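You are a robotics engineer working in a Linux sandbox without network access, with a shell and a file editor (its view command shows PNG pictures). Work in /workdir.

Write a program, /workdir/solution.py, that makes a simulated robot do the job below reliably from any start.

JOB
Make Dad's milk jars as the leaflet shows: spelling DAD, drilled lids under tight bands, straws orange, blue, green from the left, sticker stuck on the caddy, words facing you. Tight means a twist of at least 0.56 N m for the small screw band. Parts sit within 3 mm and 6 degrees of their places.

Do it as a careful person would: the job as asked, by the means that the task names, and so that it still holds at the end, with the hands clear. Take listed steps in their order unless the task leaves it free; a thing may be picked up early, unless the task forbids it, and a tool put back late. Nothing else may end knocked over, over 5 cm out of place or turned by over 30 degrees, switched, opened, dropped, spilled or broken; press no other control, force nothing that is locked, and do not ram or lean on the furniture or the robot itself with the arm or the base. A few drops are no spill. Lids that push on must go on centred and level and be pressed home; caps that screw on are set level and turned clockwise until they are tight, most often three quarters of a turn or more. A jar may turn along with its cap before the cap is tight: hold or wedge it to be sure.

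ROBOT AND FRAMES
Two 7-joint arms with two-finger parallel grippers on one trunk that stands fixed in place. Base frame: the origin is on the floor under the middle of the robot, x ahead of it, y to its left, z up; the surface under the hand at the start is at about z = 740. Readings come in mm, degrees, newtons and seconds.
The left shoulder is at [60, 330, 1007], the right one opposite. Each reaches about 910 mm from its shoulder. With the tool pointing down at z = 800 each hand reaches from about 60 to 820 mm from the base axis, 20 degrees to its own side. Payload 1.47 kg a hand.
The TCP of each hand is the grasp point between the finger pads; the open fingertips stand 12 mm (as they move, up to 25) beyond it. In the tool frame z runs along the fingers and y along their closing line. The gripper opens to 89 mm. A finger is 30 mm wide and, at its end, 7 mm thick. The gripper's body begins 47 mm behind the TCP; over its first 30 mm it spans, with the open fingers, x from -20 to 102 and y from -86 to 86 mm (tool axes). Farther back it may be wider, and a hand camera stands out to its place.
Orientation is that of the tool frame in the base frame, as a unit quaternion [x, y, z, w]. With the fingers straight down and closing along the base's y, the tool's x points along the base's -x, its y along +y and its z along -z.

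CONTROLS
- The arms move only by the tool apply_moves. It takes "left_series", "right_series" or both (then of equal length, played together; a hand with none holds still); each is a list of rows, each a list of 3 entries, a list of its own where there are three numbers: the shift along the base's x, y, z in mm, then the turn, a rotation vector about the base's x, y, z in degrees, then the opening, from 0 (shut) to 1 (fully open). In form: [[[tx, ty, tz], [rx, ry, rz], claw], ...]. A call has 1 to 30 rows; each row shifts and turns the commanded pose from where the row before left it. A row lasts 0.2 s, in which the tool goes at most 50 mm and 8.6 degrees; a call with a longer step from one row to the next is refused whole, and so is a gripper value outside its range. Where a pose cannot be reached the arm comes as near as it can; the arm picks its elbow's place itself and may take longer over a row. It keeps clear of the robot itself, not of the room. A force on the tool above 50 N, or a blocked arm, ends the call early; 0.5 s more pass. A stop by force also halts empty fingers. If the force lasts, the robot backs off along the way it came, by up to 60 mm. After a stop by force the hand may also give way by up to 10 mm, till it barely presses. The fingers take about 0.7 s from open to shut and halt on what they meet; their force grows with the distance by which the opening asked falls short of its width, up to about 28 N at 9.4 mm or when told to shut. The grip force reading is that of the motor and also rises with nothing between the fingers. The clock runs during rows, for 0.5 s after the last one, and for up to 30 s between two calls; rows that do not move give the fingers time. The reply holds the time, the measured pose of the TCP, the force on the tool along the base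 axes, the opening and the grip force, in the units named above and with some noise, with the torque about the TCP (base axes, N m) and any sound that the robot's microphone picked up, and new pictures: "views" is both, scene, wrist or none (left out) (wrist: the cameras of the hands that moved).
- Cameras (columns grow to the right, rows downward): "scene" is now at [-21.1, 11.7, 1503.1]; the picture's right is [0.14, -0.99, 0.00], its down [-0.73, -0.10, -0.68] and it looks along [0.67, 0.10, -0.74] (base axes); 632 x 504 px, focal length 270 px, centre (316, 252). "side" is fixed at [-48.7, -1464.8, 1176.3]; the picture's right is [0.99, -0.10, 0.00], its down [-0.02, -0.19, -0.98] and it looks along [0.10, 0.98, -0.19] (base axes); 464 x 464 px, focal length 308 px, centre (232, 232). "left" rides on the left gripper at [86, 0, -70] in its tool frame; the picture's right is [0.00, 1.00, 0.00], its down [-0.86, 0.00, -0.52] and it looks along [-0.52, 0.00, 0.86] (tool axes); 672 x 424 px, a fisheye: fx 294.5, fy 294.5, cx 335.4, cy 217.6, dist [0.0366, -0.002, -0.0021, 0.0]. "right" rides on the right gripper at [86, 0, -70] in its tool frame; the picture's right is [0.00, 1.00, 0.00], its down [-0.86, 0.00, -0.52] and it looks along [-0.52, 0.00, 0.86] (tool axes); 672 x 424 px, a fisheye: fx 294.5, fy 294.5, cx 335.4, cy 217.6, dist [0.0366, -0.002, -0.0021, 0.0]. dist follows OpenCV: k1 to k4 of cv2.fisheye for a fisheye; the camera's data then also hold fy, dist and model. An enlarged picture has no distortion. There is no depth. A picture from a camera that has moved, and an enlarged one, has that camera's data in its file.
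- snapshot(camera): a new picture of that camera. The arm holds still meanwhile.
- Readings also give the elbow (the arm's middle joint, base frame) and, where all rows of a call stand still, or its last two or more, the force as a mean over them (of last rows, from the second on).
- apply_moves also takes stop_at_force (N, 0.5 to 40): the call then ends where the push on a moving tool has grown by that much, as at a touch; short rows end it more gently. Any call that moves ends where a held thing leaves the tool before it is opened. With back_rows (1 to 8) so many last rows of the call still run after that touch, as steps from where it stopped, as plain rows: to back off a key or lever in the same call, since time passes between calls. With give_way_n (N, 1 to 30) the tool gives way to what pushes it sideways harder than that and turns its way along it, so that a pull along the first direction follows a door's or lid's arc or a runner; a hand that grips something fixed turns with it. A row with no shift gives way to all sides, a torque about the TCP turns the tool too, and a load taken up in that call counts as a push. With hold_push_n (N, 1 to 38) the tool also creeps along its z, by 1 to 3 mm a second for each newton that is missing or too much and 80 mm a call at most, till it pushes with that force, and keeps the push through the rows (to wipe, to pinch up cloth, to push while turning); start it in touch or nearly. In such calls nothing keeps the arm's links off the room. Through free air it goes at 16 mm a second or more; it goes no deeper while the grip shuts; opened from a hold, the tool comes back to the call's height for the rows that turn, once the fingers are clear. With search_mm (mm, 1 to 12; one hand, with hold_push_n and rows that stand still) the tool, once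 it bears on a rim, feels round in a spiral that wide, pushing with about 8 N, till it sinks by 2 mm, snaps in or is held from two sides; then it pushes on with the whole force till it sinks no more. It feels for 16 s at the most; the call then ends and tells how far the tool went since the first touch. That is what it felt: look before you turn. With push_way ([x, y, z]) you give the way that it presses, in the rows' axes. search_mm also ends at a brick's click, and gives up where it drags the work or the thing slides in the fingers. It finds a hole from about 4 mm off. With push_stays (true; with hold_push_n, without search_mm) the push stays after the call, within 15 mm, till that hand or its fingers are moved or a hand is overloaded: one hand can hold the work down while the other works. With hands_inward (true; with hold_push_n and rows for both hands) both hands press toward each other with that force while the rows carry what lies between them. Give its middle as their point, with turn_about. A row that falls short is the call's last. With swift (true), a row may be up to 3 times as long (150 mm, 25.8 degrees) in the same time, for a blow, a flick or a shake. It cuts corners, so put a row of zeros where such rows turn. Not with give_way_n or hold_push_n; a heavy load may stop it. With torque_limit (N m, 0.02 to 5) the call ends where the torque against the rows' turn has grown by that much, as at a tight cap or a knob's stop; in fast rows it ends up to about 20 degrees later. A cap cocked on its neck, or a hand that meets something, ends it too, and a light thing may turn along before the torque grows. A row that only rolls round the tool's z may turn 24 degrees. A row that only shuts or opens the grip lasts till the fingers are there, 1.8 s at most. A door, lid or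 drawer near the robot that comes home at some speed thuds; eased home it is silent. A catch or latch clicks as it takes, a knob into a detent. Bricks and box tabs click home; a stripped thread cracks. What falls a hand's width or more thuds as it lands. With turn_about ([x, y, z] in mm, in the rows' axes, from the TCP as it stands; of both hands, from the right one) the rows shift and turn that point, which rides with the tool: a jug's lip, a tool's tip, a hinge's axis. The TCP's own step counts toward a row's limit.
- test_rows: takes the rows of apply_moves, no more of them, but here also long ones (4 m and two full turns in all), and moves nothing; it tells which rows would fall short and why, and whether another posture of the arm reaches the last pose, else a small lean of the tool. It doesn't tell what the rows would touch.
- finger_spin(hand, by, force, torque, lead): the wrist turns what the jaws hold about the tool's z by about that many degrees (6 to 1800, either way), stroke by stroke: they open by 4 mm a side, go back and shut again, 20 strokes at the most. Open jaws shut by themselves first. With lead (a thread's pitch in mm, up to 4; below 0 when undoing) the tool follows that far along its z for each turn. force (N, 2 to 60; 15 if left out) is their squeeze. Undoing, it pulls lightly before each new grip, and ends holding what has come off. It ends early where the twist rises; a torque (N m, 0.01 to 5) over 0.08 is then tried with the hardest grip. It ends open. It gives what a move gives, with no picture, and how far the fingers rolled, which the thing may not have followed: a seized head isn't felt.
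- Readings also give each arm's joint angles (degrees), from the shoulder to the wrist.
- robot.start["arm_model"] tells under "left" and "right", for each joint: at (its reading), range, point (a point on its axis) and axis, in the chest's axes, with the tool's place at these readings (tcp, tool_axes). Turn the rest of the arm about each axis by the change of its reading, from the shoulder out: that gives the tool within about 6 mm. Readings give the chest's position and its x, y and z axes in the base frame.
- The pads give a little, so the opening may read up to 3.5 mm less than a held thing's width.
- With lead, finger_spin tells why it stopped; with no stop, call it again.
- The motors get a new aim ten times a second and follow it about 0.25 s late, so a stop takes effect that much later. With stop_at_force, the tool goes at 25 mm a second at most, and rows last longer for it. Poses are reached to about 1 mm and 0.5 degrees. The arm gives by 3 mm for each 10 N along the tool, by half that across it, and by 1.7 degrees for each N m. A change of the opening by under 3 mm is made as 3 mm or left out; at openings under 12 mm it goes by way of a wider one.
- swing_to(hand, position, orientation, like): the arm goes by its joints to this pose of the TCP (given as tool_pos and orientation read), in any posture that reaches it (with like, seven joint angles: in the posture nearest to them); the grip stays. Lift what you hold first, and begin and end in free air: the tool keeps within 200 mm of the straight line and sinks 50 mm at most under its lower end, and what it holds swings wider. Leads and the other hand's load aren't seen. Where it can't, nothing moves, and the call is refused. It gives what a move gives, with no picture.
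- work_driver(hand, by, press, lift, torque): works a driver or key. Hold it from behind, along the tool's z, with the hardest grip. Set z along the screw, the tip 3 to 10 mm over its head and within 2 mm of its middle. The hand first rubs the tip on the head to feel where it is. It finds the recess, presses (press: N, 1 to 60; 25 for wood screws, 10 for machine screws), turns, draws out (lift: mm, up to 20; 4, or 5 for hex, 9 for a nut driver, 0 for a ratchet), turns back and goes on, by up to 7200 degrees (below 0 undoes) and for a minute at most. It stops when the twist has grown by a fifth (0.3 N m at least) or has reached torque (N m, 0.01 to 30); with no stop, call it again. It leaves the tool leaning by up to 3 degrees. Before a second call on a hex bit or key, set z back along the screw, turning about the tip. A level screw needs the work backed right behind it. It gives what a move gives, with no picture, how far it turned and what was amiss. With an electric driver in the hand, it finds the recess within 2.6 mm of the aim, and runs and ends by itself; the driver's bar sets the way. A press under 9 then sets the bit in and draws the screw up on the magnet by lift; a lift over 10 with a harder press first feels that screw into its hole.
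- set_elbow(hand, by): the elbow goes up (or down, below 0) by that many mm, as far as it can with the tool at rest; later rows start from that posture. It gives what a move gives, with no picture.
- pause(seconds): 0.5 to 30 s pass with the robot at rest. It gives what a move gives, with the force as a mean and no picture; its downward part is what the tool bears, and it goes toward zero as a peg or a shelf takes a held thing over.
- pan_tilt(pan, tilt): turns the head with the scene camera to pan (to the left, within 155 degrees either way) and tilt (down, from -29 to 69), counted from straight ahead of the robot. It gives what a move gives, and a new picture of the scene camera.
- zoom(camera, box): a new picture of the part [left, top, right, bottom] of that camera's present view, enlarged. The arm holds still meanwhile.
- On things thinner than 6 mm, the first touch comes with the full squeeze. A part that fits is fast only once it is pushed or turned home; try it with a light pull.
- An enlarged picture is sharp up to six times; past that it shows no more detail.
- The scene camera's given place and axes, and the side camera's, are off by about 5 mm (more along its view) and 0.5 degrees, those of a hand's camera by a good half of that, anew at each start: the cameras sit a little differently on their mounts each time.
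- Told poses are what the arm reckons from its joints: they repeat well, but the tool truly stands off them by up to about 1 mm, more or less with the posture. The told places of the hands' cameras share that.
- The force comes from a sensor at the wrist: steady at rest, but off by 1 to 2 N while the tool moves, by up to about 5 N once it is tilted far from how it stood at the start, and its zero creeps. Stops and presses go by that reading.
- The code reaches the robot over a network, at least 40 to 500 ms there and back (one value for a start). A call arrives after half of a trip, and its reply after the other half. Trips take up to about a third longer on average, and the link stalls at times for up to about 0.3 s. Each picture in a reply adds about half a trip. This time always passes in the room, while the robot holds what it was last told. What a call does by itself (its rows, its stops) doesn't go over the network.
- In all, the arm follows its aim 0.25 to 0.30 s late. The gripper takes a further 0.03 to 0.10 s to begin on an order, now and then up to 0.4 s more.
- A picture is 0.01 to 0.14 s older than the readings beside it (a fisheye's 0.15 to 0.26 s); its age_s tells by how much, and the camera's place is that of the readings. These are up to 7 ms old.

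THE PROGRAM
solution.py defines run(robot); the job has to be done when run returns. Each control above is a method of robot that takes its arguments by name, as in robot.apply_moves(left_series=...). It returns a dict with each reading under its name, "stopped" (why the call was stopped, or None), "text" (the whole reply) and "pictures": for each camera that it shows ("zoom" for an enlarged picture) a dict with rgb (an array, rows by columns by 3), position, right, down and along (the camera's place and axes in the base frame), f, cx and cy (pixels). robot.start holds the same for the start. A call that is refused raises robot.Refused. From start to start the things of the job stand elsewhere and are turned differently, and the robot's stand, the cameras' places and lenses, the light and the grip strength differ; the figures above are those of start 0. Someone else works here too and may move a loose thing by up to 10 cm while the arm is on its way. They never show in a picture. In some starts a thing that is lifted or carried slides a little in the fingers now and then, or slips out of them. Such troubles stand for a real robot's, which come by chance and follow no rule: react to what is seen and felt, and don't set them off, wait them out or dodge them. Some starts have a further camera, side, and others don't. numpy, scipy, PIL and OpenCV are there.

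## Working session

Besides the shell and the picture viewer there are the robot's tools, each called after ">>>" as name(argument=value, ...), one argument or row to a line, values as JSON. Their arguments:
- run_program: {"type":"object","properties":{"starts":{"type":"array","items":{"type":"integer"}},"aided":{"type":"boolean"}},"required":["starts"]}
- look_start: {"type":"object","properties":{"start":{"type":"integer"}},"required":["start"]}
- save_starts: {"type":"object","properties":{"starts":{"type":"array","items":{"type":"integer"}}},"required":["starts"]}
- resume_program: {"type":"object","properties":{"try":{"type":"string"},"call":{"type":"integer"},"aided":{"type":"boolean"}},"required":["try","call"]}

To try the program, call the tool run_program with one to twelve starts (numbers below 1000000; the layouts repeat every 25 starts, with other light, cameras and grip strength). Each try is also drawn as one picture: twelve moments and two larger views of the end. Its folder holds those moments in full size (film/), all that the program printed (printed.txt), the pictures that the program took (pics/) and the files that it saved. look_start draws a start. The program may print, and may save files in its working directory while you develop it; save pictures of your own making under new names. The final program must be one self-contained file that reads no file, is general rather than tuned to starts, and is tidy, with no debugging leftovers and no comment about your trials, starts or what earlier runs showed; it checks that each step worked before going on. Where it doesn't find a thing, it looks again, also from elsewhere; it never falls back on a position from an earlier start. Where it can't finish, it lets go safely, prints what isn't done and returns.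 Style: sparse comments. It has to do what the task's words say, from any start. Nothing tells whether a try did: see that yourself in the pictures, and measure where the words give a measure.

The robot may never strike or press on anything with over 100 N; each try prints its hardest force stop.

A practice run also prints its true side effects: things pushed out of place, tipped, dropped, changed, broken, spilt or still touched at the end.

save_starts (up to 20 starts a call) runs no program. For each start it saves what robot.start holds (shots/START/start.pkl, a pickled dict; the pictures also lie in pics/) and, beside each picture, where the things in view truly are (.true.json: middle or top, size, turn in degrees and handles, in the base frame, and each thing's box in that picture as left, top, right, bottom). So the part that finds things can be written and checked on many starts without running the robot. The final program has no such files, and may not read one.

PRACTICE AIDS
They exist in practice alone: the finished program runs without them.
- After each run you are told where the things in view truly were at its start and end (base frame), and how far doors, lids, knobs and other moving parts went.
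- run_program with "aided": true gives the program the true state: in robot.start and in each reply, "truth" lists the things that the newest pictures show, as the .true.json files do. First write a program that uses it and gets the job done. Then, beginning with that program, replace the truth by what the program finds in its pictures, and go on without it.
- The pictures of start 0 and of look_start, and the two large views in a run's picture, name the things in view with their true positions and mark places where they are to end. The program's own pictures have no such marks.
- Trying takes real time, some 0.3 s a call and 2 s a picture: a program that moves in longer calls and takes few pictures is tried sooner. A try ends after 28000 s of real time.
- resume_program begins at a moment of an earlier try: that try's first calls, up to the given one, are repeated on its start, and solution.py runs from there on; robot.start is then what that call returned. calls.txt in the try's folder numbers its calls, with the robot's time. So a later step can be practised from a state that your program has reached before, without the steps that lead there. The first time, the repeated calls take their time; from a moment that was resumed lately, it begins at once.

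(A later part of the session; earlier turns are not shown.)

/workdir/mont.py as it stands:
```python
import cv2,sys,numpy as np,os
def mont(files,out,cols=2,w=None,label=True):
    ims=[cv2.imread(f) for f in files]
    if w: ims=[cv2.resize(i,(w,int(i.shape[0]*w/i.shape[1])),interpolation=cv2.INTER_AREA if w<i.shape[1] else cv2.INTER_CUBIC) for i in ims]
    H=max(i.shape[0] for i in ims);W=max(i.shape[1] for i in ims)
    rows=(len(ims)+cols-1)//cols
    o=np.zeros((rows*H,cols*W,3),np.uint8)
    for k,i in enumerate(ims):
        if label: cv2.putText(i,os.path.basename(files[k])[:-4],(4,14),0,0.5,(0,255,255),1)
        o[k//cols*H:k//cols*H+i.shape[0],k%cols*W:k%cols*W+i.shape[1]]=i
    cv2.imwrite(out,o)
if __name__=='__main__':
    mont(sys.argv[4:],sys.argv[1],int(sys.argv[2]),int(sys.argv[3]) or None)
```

```bash
cd /workdir/runs/057_start227 && ls; ls film; sed -n 1,400p say.txt | tail -60; awk -F' ' '{print}' moves.txt | sed -n 285,325p
```

```text
calls.txt
film
film.png
log.jsonl
moves.txt
pics
printed.txt
say.txt
solution.py
state.jsonl
00_0s.png
01_29s.png
02_53s.png
03_88s.png
04_131s.png
05_165s.png
06_231s.png
07_284s.png
08_395s.png
09_543s.png
10_605s.png
11_683s.png
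#262 769s place_jar.seat held jar [0.31 0.   8.98] slide [0. 0. 0.] tilt 0.1 pos [455.43  -5.61 841.42] true [454.0, -6.0] yaw -90 tilt 0 z [780.0, 876.0]
#269 785s    place_jar.seat.lower left [455.2, -5.5, 839.4] F [0.1, -0.1, -2.0] T [0.03, 0.02, 0.01] gap 54.4 stopped in row 9 (left hand): the force on the tool changed by as much
#273 797s    place_jar.seat.lower left [454.2, -4.7, 822.2] F [0.3, -0.1, -1.9] T [0.02, 0.04, 0.0] gap 54.4 stopped in row 18 (left hand): the force on the tool changed by as muc
#278 803s place_jar.jar_at.look_down.see jar 0.54 [455.43  -4.84 812.85] yaw 0.0 tilt 0.0 true [453.0, -5.0] yaw -90 tilt 0 z [752.0, 847.0]
#278 803s ===== jar 3 time 413.0
#282 812s survey jar 0.63(603,416) 0.59(461,-79) 0.58(461,-3)
#286 819s place_jar.next_jar.examine_jar jar 0.71 [606.75 413.3  807.54] yaw 0.0 tilt 0.0 true [607.0, 413.0] yaw -85 tilt 0 z [746.0, 841.0]
#286 820s place_jar.next_jar.examine_jar read_label 0.69 D yaw -175.4
#290 833s place_jar.look_down.see jar 0.71 [608.09 413.37 807.42] yaw 0.0 tilt 0.0 true [607.0, 413.0] yaw -85 tilt 0 z [746.0, 841.0]
#293 837s place_jar.confirm.see jar 0.70 [608.43 412.96 807.28] yaw 0.0 tilt 0.0 true [607.0, 413.0] yaw -85 tilt 0 z [746.0, 841.0]
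#294 841s    place_jar left [608.2, 413.4, 815.8] F [0.2, -0.2, 0.3] T [0.04, 0.01, 0.01] gap 68.8 
#299 865s    place_jar.carry left [478.2, 413.4, 834.6] F [-0.7, 0.2, 0.1] T [0.03, 0.01, -0.01] gap 55.6 stopped in row 10 (left hand): the force on the tool changed by as muc
#300 873s TROUBLE place_jar.carry.weigh the jar has slipped
#303 880s    let_go.set_down left [478.3, 413.4, 834.8] F [0.5, 0.0, 0.1] T [0.02, -0.08, -0.01] gap 54.4 stopped in row 3 (left hand): the force on the tool changed by as much
#310 978s survey caddy 0.61(430,-2) 0.49(796,401) 0.48(711,5) 0.48(542,287) 0.47(714,65) 0.47(422,-266)
#315 992s place_jar.next_jar.visit_caddy.measure_caddy.see caddy 0.70 [428.    -5.07 775.79] yaw 0.4 tilt 0.0 true [427.0, -6.0] yaw -90 tilt 0 z [740.0, 774.0]
#318 997s place_jar.next_jar.visit_caddy.measure_caddy.see caddy 0.67 [428.17  -5.11 775.95] yaw 0.4 tilt 0.0 true [427.0, -6.0] yaw -90 tilt 0 z [740.0, 774.0]
#322 1005s place_jar.next_jar.examine_jar jar 0.34 [434.57 408.67 797.38] yaw 0.0 tilt 0.0 true [413.0, 406.0] yaw -88 tilt 90 z [740.0, 794.0]
#325 1010s place_jar.next_jar.examine_jar.look_down.see jar 0.08 [464.88 410.67 799.07] yaw 0.0 tilt 0.0 true [413.0, 406.0] yaw -88 tilt 90 z [740.0, 794.0]
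#325 1010s TROUBLE place_jar.next_jar.examine_jar.look_down.see the jar is not where it was
#329 1020s survey jar 0.60(461,-79) 0.59(461,-4)
#332 1028s survey jar 0.61(461,-79) 0.60(462,-3)
#338 1041s survey jar 
#338 1041s TROUBLE place_jar.next_jar no jar was found
#345 1056s survey caddy 0.61(430,-2) 0.49(796,401) 0.48(543,284) 0.48(711,5) 0.47(714,65) 0.46(362,-8)
#350 1064s place_jar.next_jar.visit_caddy.measure_caddy.see caddy 0.70 [428.    -4.9  776.08] yaw 0.4 tilt 0.0 true [427.0, -6.0] yaw -90 tilt 0 z [740.0, 774.0]
#353 1068s place_jar.next_jar.visit_caddy.measure_caddy.see caddy 0.67 [428.07  -5.28 775.95] yaw 0.3 tilt 0.0 true [427.0, -6.0] yaw -90 tilt 0 z [740.0, 774.0]
#357 1079s survey jar 0.60(461,-79) 0.60(461,-3)
#360 1087s survey jar 0.60(460,-78) 0.59(460,-3)
#366 1100s survey jar 
#366 1100s TROUBLE place_jar.next_jar no jar was found
#373 1114s survey caddy 0.61(430,-2) 0.49(796,401) 0.48(711,5) 0.48(714,65) 0.48(542,287) 0.46(422,-266)
#378 1122s place_jar.next_jar.visit_caddy.measure_caddy.see caddy 0.70 [428.09  -5.12 775.75] yaw 0.4 tilt 0.0 true [427.0, -6.0] yaw -90 tilt 0 z [740.0, 774.0]
#381 1127s place_jar.next_jar.visit_caddy.measure_caddy.see caddy 0.67 [428.19  -5.31 775.88] yaw 0.4 tilt 0.0 true [427.0, -6.0] yaw -90 tilt 0 z [740.0, 774.0]
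#385 1138s survey jar 0.59(461,-79) 0.58(461,-4)
#388 1146s survey jar 0.61(461,-79) 0.59(462,-3)
#394 1157s survey jar 
#394 1157s TROUBLE place_jar.next_jar no jar was found
#401 1172s survey caddy 0.61(430,-2) 0.49(796,401) 0.48(711,5) 0.48(714,62) 0.48(543,284) 0.47(362,-8)
#406 1180s place_jar.next_jar.visit_caddy.measure_caddy.see caddy 0.70 [428.08  -4.85 775.89] yaw 0.4 tilt 0.0 true [427.0, -6.0] yaw -90 tilt 0 z [740.0, 774.0]
#409 1184s place_jar.next_jar.visit_caddy.measure_caddy.see caddy 0.67 [428.38  -5.35 775.72] yaw 0.4 tilt 0.0 true [427.0, -6.0] yaw -90 tilt 0 z [740.0, 774.0]
#413 1194s survey jar 0.60(461,-79) 0.59(461,-3)
#416 1201s survey jar 0.61(459,-77) 0.59(461,-4)
#422 1214s survey jar 
#422 1214s TROUBLE place_jar.next_jar no jar was found
#429 1228s survey caddy 0.61(430,-2) 0.49(796,401) 0.48(711,5) 0.48(543,284) 0.48(714,65) 0.46(422,-266)
#434 1238s place_jar.next_jar.visit_caddy.measure_caddy.see caddy 0.69 [428.03  -5.09 775.81] yaw 0.4 tilt 0.0 true [427.0, -6.0] yaw -90 tilt 0 z [740.0, 774.0]
#437 1242s place_jar.next_jar.visit_caddy.measure_caddy.see caddy 0.67 [428.15  -5.36 775.74] yaw 0.3 tilt 0.0 true [427.0, -6.0] yaw -90 tilt 0 z [740.0, 774.0]
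#441 1253s survey jar 0.60(461,-79) 0.58(461,-3)
#444 1261s survey jar 0.61(461,-78) 0.59(460,-3)
#450 1277s survey jar 0.42(467,-3)
#450 1277s TROUBLE place_jar.next_jar no jar was found
#457 1292s survey caddy 0.61(430,-2) 0.49(796,401) 0.48(714,65) 0.48(711,5) 0.48(543,284) 0.46(422,-266)
#462 1300s place_jar.next_jar.visit_caddy.measure_caddy.see caddy 0.69 [428.15  -4.9  775.91] yaw 0.4 tilt 0.0 true [427.0, -6.0] yaw -90 tilt 0 z [740.0, 774.0]
#465 1303s place_jar.next_jar.visit_caddy.measure_caddy.see caddy 0.67 [427.98  -5.03 775.67] yaw 0.3 tilt 0.0 true [427.0, -6.0] yaw -90 tilt 0 z [740.0, 774.0]
#469 1313s survey jar 0.60(461,-79) 0.59(461,-3)
#472 1320s survey jar 0.60(459,-77) 0.59(461,-4)
#478 1334s survey jar 0.42(454,-3)
#478 1334s TROUBLE place_jar.next_jar no jar was found
#482 1342s END [] ['jar 3', 'lid 1', 'lid 2', 'lid 3', 'band 1', 'tightening band 1', 'band 2', 'tightening band 2', 'band 3', 'tightening band 3', 'letting go of the caddy', 'the green straw', 'the blue straw', 'the orange straw', 'the last look']
#285 424.2 place_jar.next_jar.examine_jar pause l  {'seconds': 0.5} -> [588.4, 419.2, 885.3] F [0.4, -0.2, 0.2] T [0.03, 0.04, 0.01] g 88.7 j [ -8  17  -2 109   1  54 159] 
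#286 424.2 place_jar.next_jar.examine_jar zoom l  {'camera': 'left'}
#287 432.5 place_jar.look_down apply_moves l n30 d[ 8.26 49.11  1.53] r[   0.1    -0.   -173.97] g88.8  -> [597.4, 468.2, 887.3] F [0.3, -0.3, 0.1] T [0.04, 0.03, -0.01] g 88.7 j [-32  22  20 104  -9  56 -13] 
#288 436.7 place_jar.look_down apply_moves l n18 d[ 3.83 22.73  0.71] r[ -0.04  -0.05 -80.52] g88.8  -> [601.2, 491.2, 887.5] F [0.4, 0.0, 0.2] T [0.01, 0.03, 0.0] g 88.7 j [-43  25  31 101 -15  58 -92] 
#289 437.8 place_jar.look_down.see pause l  {'seconds': 0.5} -> [601.1, 491.2, 887.6] F [0.2, 0.0, 0.3] T [0.01, 0.0, 0.0] g 88.7 j [-43  25  31 101 -15  58 -92] 
#290 437.8 place_jar.look_down.see zoom l  {'camera': 'left'}
#291 439.4 place_jar apply_moves l n3 d[  6.99 -77.83 -12.6 ] r[0.08 0.08 0.14] g69.0  -> [608.1, 414.1, 874.6] F [0.2, 0.2, 0.1] T [-0.01, 0.03, 0.01] g 68.8 j [-38  25  34 104 -17  56 -83] 
#292 440.5 place_jar pause l  {'seconds': 0.5} -> [608.3, 413.3, 875.1] F [0.4, -0.1, 0.1] T [0.02, 0.05, 0.0] g 68.8 j [-38  25  34 104 -17  56 -83] 
#293 440.5 place_jar.confirm.see zoom l  {'camera': 'left'}
#294 445.0 place_jar apply_moves l n18 d[  0.    0.  -59.1] r[0. 0. 0.] g69.0 {'stop_at_force': 5} -> [608.2, 413.4, 815.8] F [0.2, -0.2, 0.3] T [0.04, 0.01, 0.01] g 68.8 j [-36  31  31 107 -20  48 -80] 
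#295 446.1 place_jar.__init__ pause l  {'seconds': 0.5} -> [608.3, 413.4, 816.0] F [0.3, -0.2, 0.2] T [0.04, 0.03, 0.0] g 68.8 j [-36  30  31 107 -20  48 -80] 
#296 448.0 place_jar.__init__ apply_moves l n1 d[0. 0. 0.] r[0. 0. 0.] g0.0  -> [608.2, 413.6, 815.9] F [0.1, 0.0, 0.2] T [0.01, 0.0, 0.01] g 54.4 j [-37  30  31 107 -20  48 -80] 
#297 449.0 place_jar.bring apply_moves l n2 d[-0.23 -0.02 18.  ] r[-0.   -0.   -0.18] g0.0  -> [608.0, 413.1, 833.7] F [0.3, -0.1, -2.2] T [0.03, 0.03, 0.0] g 54.4 j [-37  29  32 106 -19  50 -82] 
#298 450.1 place_jar.bring pause l  {'seconds': 0.5} -> [608.0, 413.3, 833.4] F [0.3, -0.2, -2.3] T [0.03, 0.04, 0.0] g 54.4 j [-37  29  32 106 -19  50 -82] 
#299 456.5 place_jar.carry apply_moves l n13 d[-168.      0.07    0.6 ] r[0.16 0.17 0.31] g0.0 {'stop_at_force': 2} -> [478.2, 413.4, 834.6] F [-0.7, 0.2, 0.1] T [0.03, 0.01, -0.01] g 55.6 j [-48   5  36 136  -4  40 -93] stopped in row 10 (left hand): the force on the tool changed by as much as was asked; the 
#300 457.6 place_jar.carry.weigh.weight pause l  {'seconds': 0.5} -> [478.1, 413.3, 834.8] F [0.1, -0.2, 0.0] T [0.05, -0.02, 0.0] g 54.4 j [-48   5  36 136  -4  40 -94] 
#301 458.9 let_go apply_moves r n3 d[ 0.  0. 15.] r[0. 0. 0.] g6.0  -> [300.6, -500.0, 1014.1] F [-0.3, -0.2, -0.8] T [0.03, -0.05, -0.01] g 5.2 j [-36 -37   0 142   0  75  54] 
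#302 459.8 let_go swing_to r  {'hand': 'right', 'position': [300.0, -500.0, 1000.0]} -> [299.6, -500.3, 999.9] F [-0.4, -0.1, -0.5] T [0.03, -0.05, -0.01] g 5.2 j [-36 -37   0 144   0  73  54] 
#303 460.9 let_go.set_down apply_moves l n24 d[  0.    0.  -79.8] r[0. 0. 0.] g0.0 {'stop_at_force': 3} -> [478.3, 413.4, 834.8] F [0.5, 0.0, 0.1] T [0.02, -0.08, -0.01] g 54.4 j [-48   5  36 136  -4  40 -94] stopped in row 3 (left hand): the force on the tool changed by as much as was asked; the c
#304 462.0 let_go.set_down apply_moves l n1 d[0. 0. 0.] r[0. 0. 0.] g70.4  -> [478.2, 413.3, 834.7] F [-0.3, -0.3, -0.2] T [0.03, -0.01, 0.0] g 70.4 j [-48   5  36 136  -4  40 -94] 
#305 463.2 let_go apply_moves l n3 d[ 0.  0. 15.] r[0. 0. 0.] g70.4  -> [477.6, 413.3, 849.7] F [-0.4, -0.2, -0.1] T [0.03, -0.01, -0.01] g 70.4 j [-48   2  36 136  -2  42 -95] 
#306 464.5 let_go apply_moves l n3 d[ 0.   0.  85.2] r[0. 0. 0.] g70.4  -> [478.0, 413.1, 934.9] F [0.1, -0.1, -0.3] T [0.03, 0.01, 0.0] g 70.0 j [ -47   -7   35  129    5   57 -100] 
#307 468.3 let_go swing_to l  {'hand': 'left', 'position': [300.0, 500.0, 1000.0]} -> [299.8, 499.9, 1000.0] F [0.3, -0.1, 0.0] T [0.02, 0.04, -0.01] g 70.0 j [-36 -36   0 144   0  73  54] 
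#308 468.3 place_jar.next_jar.visit_caddy.survey_caddy.survey.<genexpr>.overview zoom r  {'camera': 'scene'}
#309 468.3 place_jar.next_jar.visit_caddy.survey_caddy.survey.<genexpr>.overview zoom r  {'camera': 'scene'}
#310 468.3 place_jar.next_jar.visit_caddy.survey_caddy.survey.<genexpr>.overview zoom r  {'camera': 'scene'}
#311 474.3 place_jar.next_jar.visit_caddy swing_to l  {'hand': 'left', 'position': [396.4, -2.9555555555555557, 960.0]} -> [397.0, -1.7, 960.3] F [0.3, 0.0, 0.0] T [0.01, 0.03, 0.0] g 70.0 j [ 41   1   3 117   0  62 135] 
#312 476.2 place_jar.next_jar.visit_caddy apply_moves l n1 d[0. 0. 0.] r[0. 0. 0.] g88.8  -> [396.7, -3.1, 960.1] F [0.1, 0.0, 0.0] T [0.01, 0.0, 0.01] g 88.7 j [ 41   1   3 117   0  62 135] 
#313 477.4 place_jar.next_jar.visit_caddy.measure_caddy apply_moves l n2 d[  0.  30. -32.] r[0. 0. 0.] g88.8  -> [396.5, 27.2, 927.5] F [0.2, 0.0, 0.0] T [0.02, 0.01, 0.01] g 88.7 j [ 40  -1   2 125   0  56 132] 
#314 478.5 place_jar.next_jar.visit_caddy.measure_caddy.see pause l  {'seconds': 0.5} -> [396.4, 27.0, 927.6] F [0.2, 0.0, 0.2] T [0.02, 0.02, 0.01] g 88.7 j [ 40  -1   2 125   0  56 132] 
#315 478.5 place_jar.next_jar.visit_caddy.measure_caddy.see zoom l  {'camera': 'left'}
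#316 479.6 place_jar.next_jar.visit_caddy.measure_caddy apply_moves l n1 d[-2.4  -2.28  0.4 ] r[0.   0.16 0.16] g88.8  -> [394.2, 25.0, 928.7] F [0.2, 0.1, 0.0] T [0.0, 0.01, 0.01] g 88.7 j [ 40  -1   2 124   0  56 132] 
#317 480.8 place_jar.next_jar.visit_caddy.measure_caddy.see pause l  {'seconds': 0.5} -> [394.3, 25.1, 928.6] F [0.5, 0.0, -0.1] T [0.02, 0.06, 0.01] g 88.7 j [ 40  -1   2 124   0  56 132] 
#318 480.8 place_jar.next_jar.visit_caddy.measure_caddy.see zoom l  {'camera': 'left'}
#319 483.4 place_jar.next_jar.examine_jar swing_to l  {'hand': 'left', 'position': [438.3010308236172, 413.37210857101525, 960.0]} -> [437.9, 413.8, 959.8] F [0.4, -0.3, 0.2] T [0.06, 0.05, 0.01] g 88.7 j [-28 -16  15 134   5  61 145] 
#320 484.7 place_jar.next_jar.examine_jar apply_moves l n3 d[ 25.17   2.28 -75.  ] r[ 0.  0. 10.] g88.8  -> [463.6, 415.2, 884.5] F [0.1, -0.1, 0.0] T [0.02, -0.01, 0.01] g 88.7 j [-30  -4  17 136   2  48 158] 
#321 485.8 place_jar.next_jar.examine_jar pause l  {'seconds': 0.5} -> [463.6, 415.2, 885.0] F [0.1, -0.2, 0.0] T [0.04, -0.01, 0.0] g 88.7 j [-29  -5  17 136   2  48 157] 
#322 485.8 place_jar.next_jar.examine_jar zoom l  {'camera': 'left'}
#323 487.7 place_jar.next_jar.examine_jar.look_down apply_moves l n4 d[ 91.8  -13.66   0.  ] r[0.13 0.22 0.33] g88.8  -> [555.6, 402.2, 884.9] F [0.3, -0.5, -0.1] T [0.07, 0.03, 0.01] g 88.7 j [-26  12  18 117  -5  52 167] 
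#324 488.8 place_jar.next_jar.examine_jar.look_down.see pause l  {'seconds': 0.5} -> [555.1, 402.4, 884.9] F [0.2, -0.2, 0.1] T [0.04, 0.01, 0.0] g 88.7 j [-26  12  18 117  -5  52 167] 
#325 488.8 place_jar.next_jar.examine_jar.look_down.see zoom l  {'camera': 'left'}
```

```bash
cd /workdir/runs/057_start227 && ls pics | sed -n '1,400p' | grep -E '^(29[0-9]|30[0-9]|31[0-9]|32[0-9])' | grep png; cat printed.txt | head; grep -n '"call": *\(29[5-9]\|30[0-9]\)' log.jsonl | cut -c1-400 | head -20; sed -n 297,310p calls.txt | cut -c1-300
```

```text
292_zoom.png
295_zoom.png
296_zoom.png
299_zoom.png
302_zoom.png
319_zoom.png
322_zoom.png
323_zoom.png
324_zoom.png
328_zoom.png
jar 2: the jar has slipped
jar 3: the jar has slipped
jar 3: no jar was found
jar 3: no jar was found
jar 3: no jar was found
jar 3: no jar was found
jar 3: no jar was found
jar 3: no jar was found
297 449.0 s apply_moves
298 450.1 s pause
299 456.5 s apply_moves
300 457.6 s pause
301 458.9 s apply_moves
302 459.8 s swing_to
303 460.9 s apply_moves
304 462.0 s apply_moves
305 463.2 s apply_moves
306 464.5 s apply_moves
307 468.3 s swing_to
308 468.4 s zoom
309 469.3 s zoom
310 470.2 s zoom
```

```bash
cd /workdir && cat src/80_log.py; cat dev/inj.py; cat rs.py
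```

```text
# ================= DEV ONLY
import json, time, os, sys, pickle, base64
np.set_printoptions(precision=2, suppress=True, linewidth=200)
class Dev:
    n = 0; peeks = 0; tag = ''; truth = []; t0 = time.time(); step = ''; job = None; h = 'left'
def say(*a):
    with open('say.txt', 'a') as f: print('#%d %ds' % (Dev.n, time.time() - Dev.t0), *a, file=f)
def where():
    f = sys._getframe(2); out = []
    while f:
        if f.f_code.co_qualname.startswith(('Job.', 'Held')) and f.f_code.co_name not in ('attempt', 'find'): out.append(f.f_code.co_name)
        f = f.f_back
    return '.'.join(out[::-1])
_call = Link.call
def _logged(self, control, **k):
    Dev.n += 1
    try: r = _call(self, control, **k)
    except Trouble as t: say('REFUSED', t); Dev.n -= 1; raise
    s = self.state; h = Dev.h = Dev.h if control == 'pause' else 'left' if 'left_series' in k or 'left' in (k.get('hand'), k.get('camera')) else 'right'
    if r.get('stopped') or 'stop_at_force' in k or 'hold_push_n' in k or control == 'finger_spin':
        say('  ', where(), h, s[h + '_tool_pos'], 'F', s[h + '_contact_force'], 'T', s[h + '_torque'], 'gap', s[h + '_finger_gap'], (r.get('stopped') or '')[:70])
    with open('moves.txt', 'a') as f:
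        rows = k.get(h + '_series')
        what = ('n%d d%s r%s g%.1f' % (len(rows), np.sum([x[0] for x in rows], 0), np.sum([x[1] for x in rows], 0), rows[-1][2] * FULL_GAP)) if rows else ''
        opts = {a: b for a, b in k.items() if not a.endswith('_series') and a not in ('like', 'orientation', 'box', 'push_way')}
        print('#%d %.1f' % (Dev.n, s['time']), where(), control, h[0], what, opts or '', *(() if r.get('pictures') else ('->', s[h + '_tool_pos'], 'F', s[h + '_contact_force'], 'T', s[h + '_torque'], 'g', s[h + '_finger_gap'], 'j', np.round(s[h + '_joint angles']).astype(int), (r.get('stopped') or '')[:90])), file=f)
    if any(where().endswith(t) for t in PEEK) and not r.get('pictures'):
        Dev.n += 1; Dev.peeks += 0
        q = self.robot.zoom(camera='scene', box=Dev.job.head.whole.box(at(Dev.job.caddy_pos, 800), 150))
        with open('log.jsonl', 'a') as f: f.write(json.dumps(dict(n=Dev.n, tag='peek', step=Dev.step, cam='scene', name='zoom', truth=q.get('truth', []), time=s['time'], lens={}, state={k: v for k, v in s.items() if k.startswith(('left', 'right'))})) + '\n')
        with open('moves.txt', 'a') as f: print('      PEEK', [(t['name'][-7:], ts(t)) for t in q.get('truth', []) if apart(t['centre'], Dev.job.caddy_pos) < 130], file=f)
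    if control == 'finger_spin' or 'search_mm' in k: say(r['text'].split('\n')[-3:])
    for l in r.get('text', '').split('\n'):
        if any(w in l for w in ('sound', 'heard', 'thud', 'click', 'crack')): say('SOUND', l)
    if r.get('pictures'):
        Dev.truth = r.get('truth', [])
        with open('log.jsonl', 'a') as f:
            f.write(json.dumps(dict(n=Dev.n, tag=where(), step=Dev.step, cam=k.get('camera', 'scene'), name=list(r['pictures'])[0], truth=Dev.truth, time=s['time'],
                lens={a.name: a.lens_error.tolist() for a in (Dev.job.left, Dev.job.right)} if Dev.job else {},
                state={k: v for k, v in s.items() if k.startswith(('left', 'right'))})) + '\n')
    return r
Link.call = _logged
def T(name, near, r=60):
    return sorted([t for t in Dev.truth if name in t['name'] and apart(t['centre'], near) < r], key=lambda t: np.linalg.norm(np.subtract(t['centre'], near)))
def ts(t): return 'true %s yaw %d tilt %d z %s' % (t['centre'][:2], t['yaw'], t['tilt'], t['foot_top_z'])
_spot = Kind.spot
def _spot2(self, view, guesses, rot, reach, *a, **k):
    s, p, R = _spot(self, view, guesses, rot, reach, *a, **k)
    t = T({'jar': 'mason', 'lid': 'drilled', 'lid under its band': 'drilled'}.get(self.name, self.name), p)
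    say(where(), self.name, '%.2f' % s, p, 'yaw %.1f tilt %.1f' % (yaw(R), angle_between(R[:, 2], UP)), ts(t[0]) if t else '')
    return s, p, R
Kind.spot = _spot2
def _wrap(name):
    f = globals()[name]
    def g(*a, **k):
        r = f(*a, **k); say(where(), name, *[('%.2f' % x if isinstance(x, float) else 'yaw %.1f' % yaw(x) if np.ndim(x) == 2 else x) for x in r]); return r
    globals()[name] = g
for _n in ('read_label', 'search_straw', 'straw_axis', 'find_fingers'): _wrap(_n)
_hls = {c: c.look for c in (HeldJar, HeldRing)}
def _hl2(self):
    a = self.offset.copy(); _hls[type(self)](self); t = T({'jar': 'mason', 'lid': 'drilled'}.get(self.kind.name, self.kind.name), self.pos)
    say(where(), 'held', self.kind.name, self.offset, 'slide', self.offset - a, 'tilt %.1f' % angle_between(self.frame[:, 2], -UP), 'pos', self.pos, ts(t[0]) if t else '')
HeldJar.look = HeldRing.look = _hl2
_sv = Job.survey
def _sv2(self, kind, *eye):
    h = _sv(self, kind, *eye); say('survey', kind.name, ' '.join('%.2f(%d,%d)' % (s, p[0], p[1]) for s, p, _ in h[:6])); return h
Job.survey = _sv2
_ti = Trouble.__init__
def _ti2(self, *a): _ti(self, *a); say('TROUBLE', where(), *a)
Trouble.__init__ = _ti2
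RESUME = None; PEEK = ()
def run(robot):
    if 'left_tool_pos' not in robot.start: robot.start = robot.pause(seconds=0.5); Dev.n += 1
    Dev.job = job = Job(robot); steps = list(job.steps()); K = {k.name: k for k in (CADDY, STICKER, JAR, LID, BAND)}
    if RESUME:
        st = min(json.loads(RESUME), key=lambda s: abs(s['time'] - robot.start['time'])); steps = steps[[n for n, _ in steps].index(st['step']):]; Dev.n += st['n']
        for a in (job.left, job.right): a.lens_error = np.array(st[a.name][0]); a.opening = st[a.name][1]
        job.caddy_pos, job.caddy_rot = map(np.array, st['caddy']); job.filled = st['filled']; job.turned = st.get('turned', 0); job.steadied = st['steadied']
        if 'laying the sticker' not in [n for n, _ in steps] and steps[0][0] != 'pressing the sticker on': job.caddy = CADDY_WITH_STICKER
        job.leads = {K[k]: [(s, np.array(p), np.array(r)) for s, p, r in v] for k, v in st['leads'].items()}
    if globals().get('CAL'): job.left.park(); job.right.park(); job.calibrate()
    while steps and steps[0][0] != globals().get('UNTIL'):
        Dev.step = steps[0][0]; say('=====', Dev.step, 'time', job.link.state['time'])
        with open('state.jsonl', 'a') as f:
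            f.write(json.dumps(dict(step=Dev.step, n=Dev.n - Dev.peeks, t=job.link.state['time'], caddy=[job.caddy_pos.tolist(), job.caddy_rot.tolist()], filled=job.filled, turned=job.turned, steadied=job.steadied,
                leads={k.name: [(s, p.tolist(), r.tolist()) for s, p, r in v] for k, v in job.leads.items()},
                **{a.name: (a.lens_error.tolist(), a.opening) for a in (job.left, job.right)})) + '\n')
        if not job.attempt(*steps[0]): break
        steps.pop(0)
    say('END', job.faults, [n for n, _ in steps])
PLANS = [
 {('laying the sticker','lay_sticker',3):'raise', ('jar 3','place_jar.seat.bring',1):'drop', ('lid 1','place_lid.look_down',1):'drop', ('band 1','place_band.seat.bring',1):'drop', ('the blue straw','place_straw',2):'raise'},
 {('jar 1','place_jar.carry',4):'drop', ('lid 2','place_lid.bring',1):'drop', ('band 2','place_band.seat.bring',2):'drop', ('tightening band 1','tighten',1):'raise', ('the green straw','place_straw',3):'raise'},
 {('jar 2','place_jar.carry',5):'drop', ('lid 3','place_lid.fetch',3):'drop', ('band 3','place_band.seat.lower',1):'raise', ('band 1','place_band.fetch',1):'drop', ('the orange straw','place_straw',6):'drop'}]
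_c2 = Link.call; _cnt = {}
def _inj(self, control, **k):
    r = _c2(self, control, **k)
    if control == 'apply_moves' and Dev.job:
        if not hasattr(Dev, 'plan'): Dev.plan = globals().get('PLAN') or PLANS[int(self.robot.start['pictures']['scene']['rgb'].sum()) % len(PLANS)]; say('PLAN', Dev.plan)
        key = (Dev.step, where()); _cnt[key] = _cnt.get(key, 0) + 1
        act = Dev.plan.get(key + (_cnt[key],))
        if act:
            h = 'left' if 'left_series' in k else 'right'; say('INJECT', act, key, r[h + '_tool_pos'])
            if act == 'raise': getattr(Dev.job, h).arrive(); raise Trouble('injected')
            for g, n in ((r[h + '_finger_gap'] + 10, 4), (0, 5)): r = _c2(self, 'apply_moves', **{h + '_series': [[[0, 0, 0], [0, 0, 0], g / FULL_GAP]] * n})
    return r
Link.call = _inj
#!/usr/bin/env python3
# rs.py RUN:step[,RUN:step] [extra lines] -> dev build that resumes at these steps
import sys,json,subprocess,os
os.chdir('/workdir');R=[]
for spec in sys.argv[1].split(','):
    run,step=spec.split(':')
    st=[s for s in map(json.loads,open('runs/%s/state.jsonl'%run)) if s['step']==step][0]
    calls=[l.split() for l in open('runs/%s/calls.txt'%run)]
    st['time']=float([c for c in calls if c[0]==str(st['n'])][0][1]);R.append(st);print(run,step,'call',st['n'],'time',st['time'],st.get('t'))
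subprocess.run(['./mk.sh','dev',"RESUME=r'''%s'''"%json.dumps(R)]+sys.argv[2:])
```

```bash
cd /workdir/runs/057_start227 && python3 - <<'E'
import json
for l in open('log.jsonl'):
    d=json.loads(l)
    if 280<=d['n']<=325:
        print(d['n'],d['tag'][-30:],d['cam'],[(t['name'][-12:],t['centre'],t['tilt'],t['yaw'],t['foot_top_z'],t.get('size')) for t in d['truth'] if t['centre'][1]>200])
E
ls pics | grep png | tr '\n' ' ' | cut -c1-2500
```

```text
280 _jar.survey.<genexpr>.overview scene [('triped straw', [753.0, 315.0, 825.0], 0, -87.0, [750.0, 900.0], [7.0, 7.0, 150.0]), ('triped straw', [746.0, 435.0, 825.0], 0, -87.0, [750.0, 900.0], [7.0, 7.0, 150.0]), ('ll mason jar', [607.0, 413.0, 793.0], 0, -85.0, [746.0, 841.0], [54.0, 54.0, 95.0]), ('triped straw', [750.0, 375.0, 825.0], 0, -87.0, [750.0, 900.0], [7.0, 7.0, 150.0])]
281 _jar.survey.<genexpr>.overview scene [('triped straw', [753.0, 315.0, 825.0], 0, -87.0, [750.0, 900.0], [7.0, 7.0, 150.0]), ('triped straw', [746.0, 435.0, 825.0], 0, -87.0, [750.0, 900.0], [7.0, 7.0, 150.0]), ('ll mason jar', [607.0, 413.0, 793.0], 0, -85.0, [746.0, 841.0], [54.0, 54.0, 95.0]), ('triped straw', [750.0, 375.0, 825.0], 0, -87.0, [750.0, 900.0], [7.0, 7.0, 150.0])]
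282 _jar.survey.<genexpr>.overview scene [('triped straw', [753.0, 315.0, 825.0], 0, -87.0, [750.0, 900.0], [7.0, 7.0, 150.0]), ('triped straw', [746.0, 435.0, 825.0], 0, -87.0, [750.0, 900.0], [7.0, 7.0, 150.0]), ('ll mason jar', [607.0, 413.0, 793.0], 0, -85.0, [746.0, 841.0], [54.0, 54.0, 95.0]), ('triped straw', [750.0, 375.0, 825.0], 0, -87.0, [750.0, 900.0], [7.0, 7.0, 150.0])]
000_left.png 000_right.png 000_scene.png 000_side.png 001_left.png 002_right.png 003_scene.png 009_zoom.png 017_zoom.png 022_zoom.png 023_zoom.png 025_zoom.png 033_zoom.png 037_zoom.png 051_zoom.png 053_zoom.png 054_zoom.png 055_zoom.png 061_zoom.png 067_zoom.png 076_zoom.png 096_zoom.png 098_zoom.png 101_zoom.png 111_zoom.png 122_zoom.png 165_zoom.png 166_zoom.png 168_zoom.png 169_zoom.png 170_zoom.png 175_zoom.png 178_zoom.png 181_zoom.png 191_zoom.png 194_zoom.png 198_zoom.png 202_zoom.png 203_zoom.png 206_zoom.png 209_zoom.png 223_zoom.png 231_zoom.png 234_zoom.png 237_zoom.png 254_zoom.png 255_zoom.png 256_zoom.png 261_zoom.png 264_zoom.png 269_zoom.png 273_zoom.png 276_zoom.png 285_zoom.png 288_zoom.png 292_zoom.png 295_zoom.png 296_zoom.png 299_zoom.png 302_zoom.png 319_zoom.png 322_zoom.png 323_zoom.png 324_zoom.png 328_zoom.png 332_zoom.png 336_zoom.png 352_zoom.png 353_zoom.png 354_zoom.png 359_zoom.png 362_zoom.png 366_zoom.png 370_zoom.png 372_zoom.png 373_zoom.png 374_zoom.png 375_zoom.png 376_zoom.png 377_zoom.png 380_left.png 383_left.png 388_zoom.png 389_zoom.png 391_zoom.png 396_zoom.png 399_zoom.png 401_zoom.png 402_zoom.png 403_zoom.png 404_zoom.png 405_zoom.png 406_zoom.png 409_left.png 412_left.png 418_zoom.png 419_zoom.png 420_zoom.png 425_zoom.png 428_zoom.png 430_zoom.png 431_zoom.png 432_zoom.png 433_zoom.png 434_zoom.png 435_zoom.png 438_left.png 442_left.png 447_zoom.png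 448_zoom.png 449_zoom.png 454_zoom.png 457_zoom.png 459_zoom.png 460_zoom.png 461_zoom.png 462_zoom.png 463_zoom.png 464_zoom.png 467_left.png 471_left.png 476_zoom.png 477_zoom.png 478_zoom.png 483_zoom.png 486_zoom.png 488_zoom.png 489_zoom.png 490_zoom.png 491_zoom.png 492_zoom.png 493_zoom.png 497_left.png 500_left.png 505_zoom.png 506_zoom.png 507_zoom.png 512_zoom.png 515_zoom.png 517_zoom.png 518_zoom.png 519_zoom.png 520_zoom.png 521_zoom.png 522_zoom.png 526_left.png 529_left.png Traceback (most recent call last):
  File "<stdin>", line 5, in <module>
KeyError: 'tilt'
```

```bash
cd /workdir/runs/057_start227 && python3 /workdir/mont.py /workdir/pics/m.png 3 500 pics/299_zoom.png pics/302_zoom.png pics/319_zoom.png pics/332_zoom.png pics/336_zoom.png pics/352_zoom.png; python3 - <<'E'
import json
for l in open('log.jsonl'):
    d=json.loads(l)
    if 284<=d['n']<=325:
        print(d['n'],d['tag'][-30:],d['cam'],[(t['name'][-12:],t['centre'],t.get('tilt'),t.get('yaw'),t.get('foot_top_z')) for t in d['truth'] if t['centre'][1]>200 and 'straw' not in t['name']])
E
```

```text
286 place_jar.next_jar.examine_jar left [('ll mason jar', [607.0, 413.0, 793.0], 0, -85.0, [746.0, 841.0]), ('jar tray', [647.0, 330.0, 760.0], 0, -87.0, [740.0, 780.0]), ('red t-shirt', [929.0, 411.0, 775.0], None, None, None)]
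290 place_jar.look_down.see left [('ll mason jar', [607.0, 413.0, 793.0], 0, -85.0, [746.0, 841.0]), ('jar tray', [647.0, 330.0, 760.0], 0, -87.0, [740.0, 780.0]), ('red t-shirt', [929.0, 411.0, 775.0], None, None, None)]
293 place_jar.confirm.see left [('ll mason jar', [607.0, 413.0, 793.0], 0, -85.0, [746.0, 841.0]), ('jar tray', [647.0, 330.0, 760.0], 0, -87.0, [740.0, 780.0]), ('red t-shirt', [929.0, 411.0, 775.0], None, None, None)]
308 addy.survey.<genexpr>.overview scene [('ll mason jar', [413.0, 406.0, 767.0], 90, -88.0, [740.0, 794.0])]
309 addy.survey.<genexpr>.overview scene [('ll mason jar', [413.0, 406.0, 767.0], 90, -88.0, [740.0, 794.0])]
310 addy.survey.<genexpr>.overview scene [('ll mason jar', [413.0, 406.0, 767.0], 90, -88.0, [740.0, 794.0])]
315 .visit_caddy.measure_caddy.see left [('ll mason jar', [413.0, 406.0, 767.0], 90, -88.0, [740.0, 794.0])]
318 .visit_caddy.measure_caddy.see left [('ll mason jar', [413.0, 406.0, 767.0], 90, -88.0, [740.0, 794.0])]
322 place_jar.next_jar.examine_jar left [('ll mason jar', [413.0, 406.0, 767.0], 90, -88.0, [740.0, 794.0]), ('jar tray', [647.0, 330.0, 760.0], 0, -87.0, [740.0, 780.0])]
325 _jar.examine_jar.look_down.see left [('ll mason jar', [413.0, 406.0, 767.0], 90, -88.0, [740.0, 794.0]), ('jar tray', [647.0, 330.0, 760.0], 0, -87.0, [740.0, 780.0]), ('red t-shirt', [929.0, 411.0, 775.0], None, None, None)]
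```

View /workdir/pics/m.png

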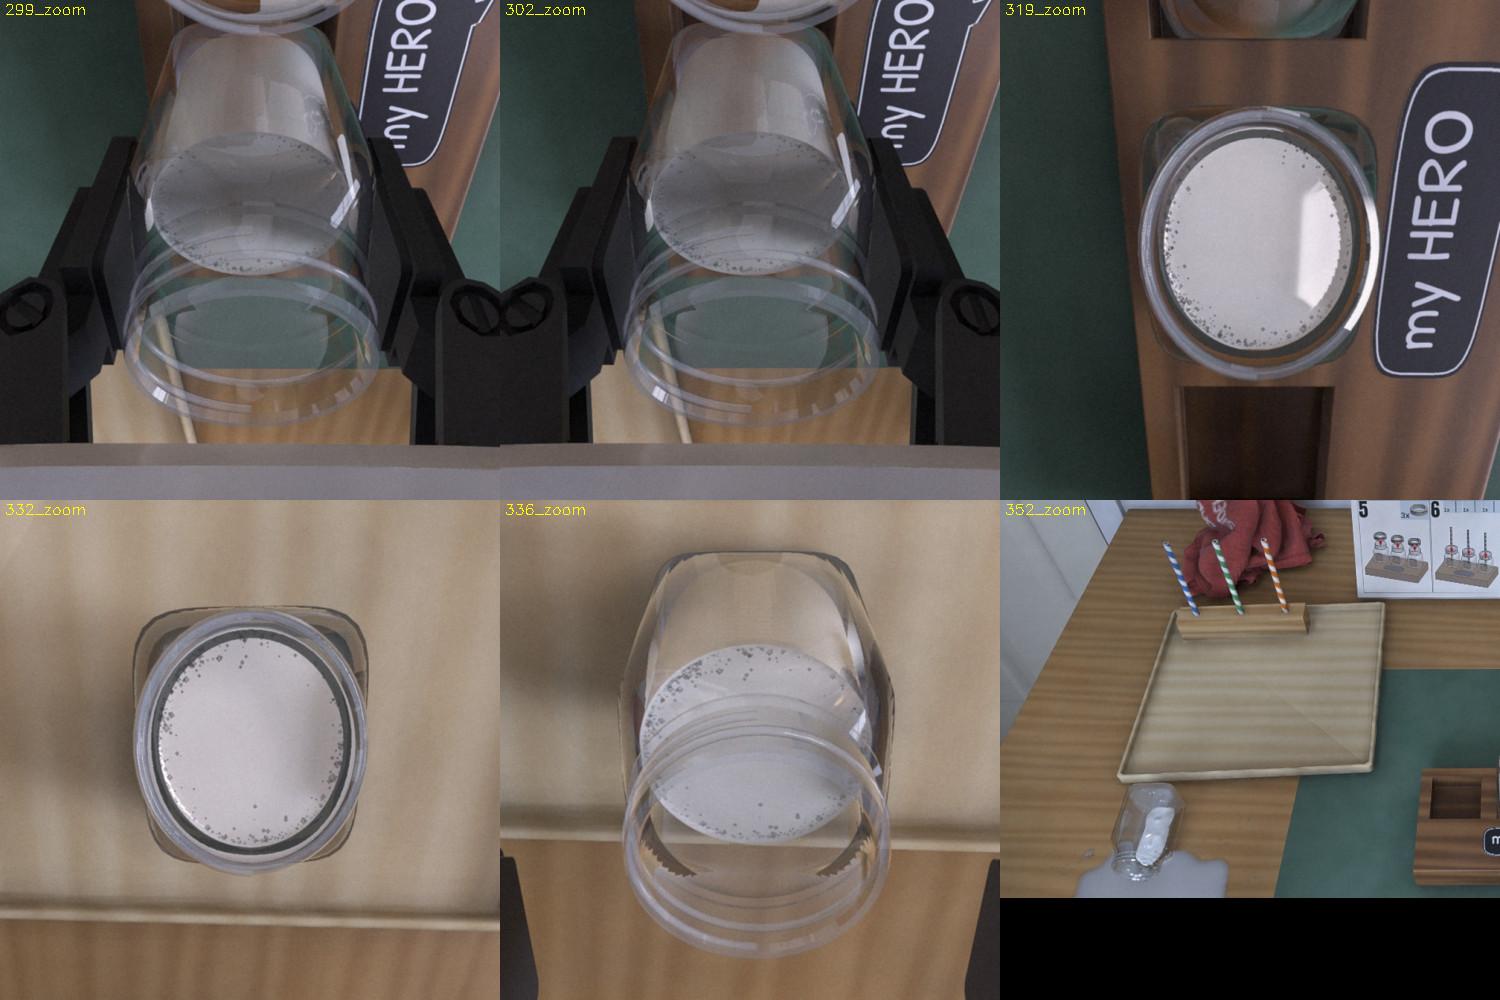

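```bash
cd /workdir/runs && for r in 057_start224 057_start225 057_start227; do echo == $r; grep -B3 -A3 "has slipped" $r/say.txt | cut -c1-210; done
```

```text
== 057_start224
#208 721s place_jar.look_down.see jar 0.67 [589.55 325.92 805.7 ] yaw 0.0 tilt 0.0 true [588.0, 327.0] yaw -91 tilt 0 z [746.0, 841.0]
#211 726s place_jar.confirm.see jar 0.59 [590.15 325.5  805.36] yaw 0.0 tilt 0.0 true [588.0, 327.0] yaw -91 tilt 0 z [746.0, 841.0]
#212 731s    place_jar left [589.8, 325.6, 815.6] F [0.1, 0.3, -0.2] T [-0.05, 0.03, -0.02] gap 68.8 
#216 753s TROUBLE place_jar.carry.weigh the jar has slipped
#219 762s    let_go.set_down left [589.4, 325.7, 836.8] F [-0.1, 0.7, 1.1] T [-0.05, 0.01, 0.01] gap 51.1 stopped in row 3 (left hand): the force on the tool changed by as much
#228 782s survey caddy 0.67(424,-8) 0.49(356,-8) 0.47(807,400) 0.47(717,50) 0.46(885,-237) 0.46(714,-20)
#233 792s place_jar.next_jar.visit_caddy.measure_caddy.see caddy 0.77 [427.06  -6.5  773.95] yaw -0.1 tilt 0.0 true [428.0, -6.0] yaw -90 tilt 0 z [740.0, 774.0]
== 057_start225
#255 896s place_jar.confirm.see jar 0.43 [607.23 229.57 805.68] yaw 0.0 tilt 0.0 true [607.0, 229.0] yaw -89 tilt 0 z [746.0, 841.0]
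#256 900s    place_jar left [607.7, 229.6, 816.0] F [-0.6, 0.0, 0.2] T [0.02, -0.06, 0.02] gap 68.9 
#261 924s    place_jar.carry left [572.2, 229.4, 833.9] F [-0.4, -0.1, 0.0] T [0.03, -0.04, 0.02] gap 55.2 stopped in row 5 (left hand): the force on the tool changed by as much
#262 934s TROUBLE place_jar.carry.weigh the jar has slipped
#265 944s    let_go.set_down left [572.2, 229.2, 835.0] F [-0.2, 0.1, 1.0] T [0.01, -0.08, 0.0] gap 52.8 stopped in row 4 (left hand): the force on the tool changed by as much
#272 958s survey caddy 0.70(418,-14) 0.55(350,-14) 0.49(829,384) 0.48(702,41) 0.47(702,-11) 0.46(674,328)
#277 968s place_jar.next_jar.visit_caddy.measure_caddy.see caddy 0.71 [427.14  -5.44 773.87] yaw -0.3 tilt 0.0 true [428.0, -5.0] yaw -90 tilt 0 z [740.0, 774.0]
== 057_start227
#202 590s place_jar.confirm.see jar 0.45 [607.25 235.87 807.02] yaw 0.0 tilt 0.0 true [606.0, 234.0] yaw -87 tilt 0 z [746.0, 841.0]
#203 594s    place_jar left [606.9, 236.0, 815.3] F [0.5, -0.2, 0.2] T [0.05, 0.07, 0.01] gap 68.8 
#208 618s    place_jar.carry left [554.8, 236.1, 834.9] F [-0.3, -0.5, 0.4] T [0.03, 0.03, 0.01] gap 55.6 stopped in row 6 (left hand): the force on the tool changed by as much
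#209 623s TROUBLE place_jar.carry.weigh the jar has slipped
#212 629s    let_go.set_down left [555.0, 236.2, 835.7] F [-0.7, -0.1, 0.6] T [0.02, 0.02, -0.01] gap 52.7 stopped in row 4 (left hand): the force on the tool changed by as much
#219 642s survey caddy 0.64(430,-2) 0.52(796,401) 0.49(711,5) 0.47(714,65) 0.47(362,-8) 0.47(550,335)
#224 653s place_jar.next_jar.visit_caddy.measure_caddy.see caddy 0.76 [427.89  -5.1  775.23] yaw 0.3 tilt 0.0 true [427.0, -6.0] yaw -90 tilt 0 z [740.0, 774.0]
--
#293 837s place_jar.confirm.see jar 0.70 [608.43 412.96 807.28] yaw 0.0 tilt 0.0 true [607.0, 413.0] yaw -85 tilt 0 z [746.0, 841.0]
#294 841s    place_jar left [608.2, 413.4, 815.8] F [0.2, -0.2, 0.3] T [0.04, 0.01, 0.01] gap 68.8 
#299 865s    place_jar.carry left [478.2, 413.4, 834.6] F [-0.7, 0.2, 0.1] T [0.03, 0.01, -0.01] gap 55.6 stopped in row 10 (left hand): the force on the tool changed by as muc
#300 873s TROUBLE place_jar.carry.weigh the jar has slipped
#303 880s    let_go.set_down left [478.3, 413.4, 834.8] F [0.5, 0.0, 0.1] T [0.02, -0.08, -0.01] gap 54.4 stopped in row 3 (left hand): the force on the tool changed by as much
#310 978s survey caddy 0.61(430,-2) 0.49(796,401) 0.48(711,5) 0.48(542,287) 0.47(714,65) 0.47(422,-266)
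#315 992s place_jar.next_jar.visit_caddy.measure_caddy.see caddy 0.70 [428.    -5.07 775.79] yaw 0.4 tilt 0.0 true [427.0, -6.0] yaw -90 tilt 0 z [740.0, 774.0]
```

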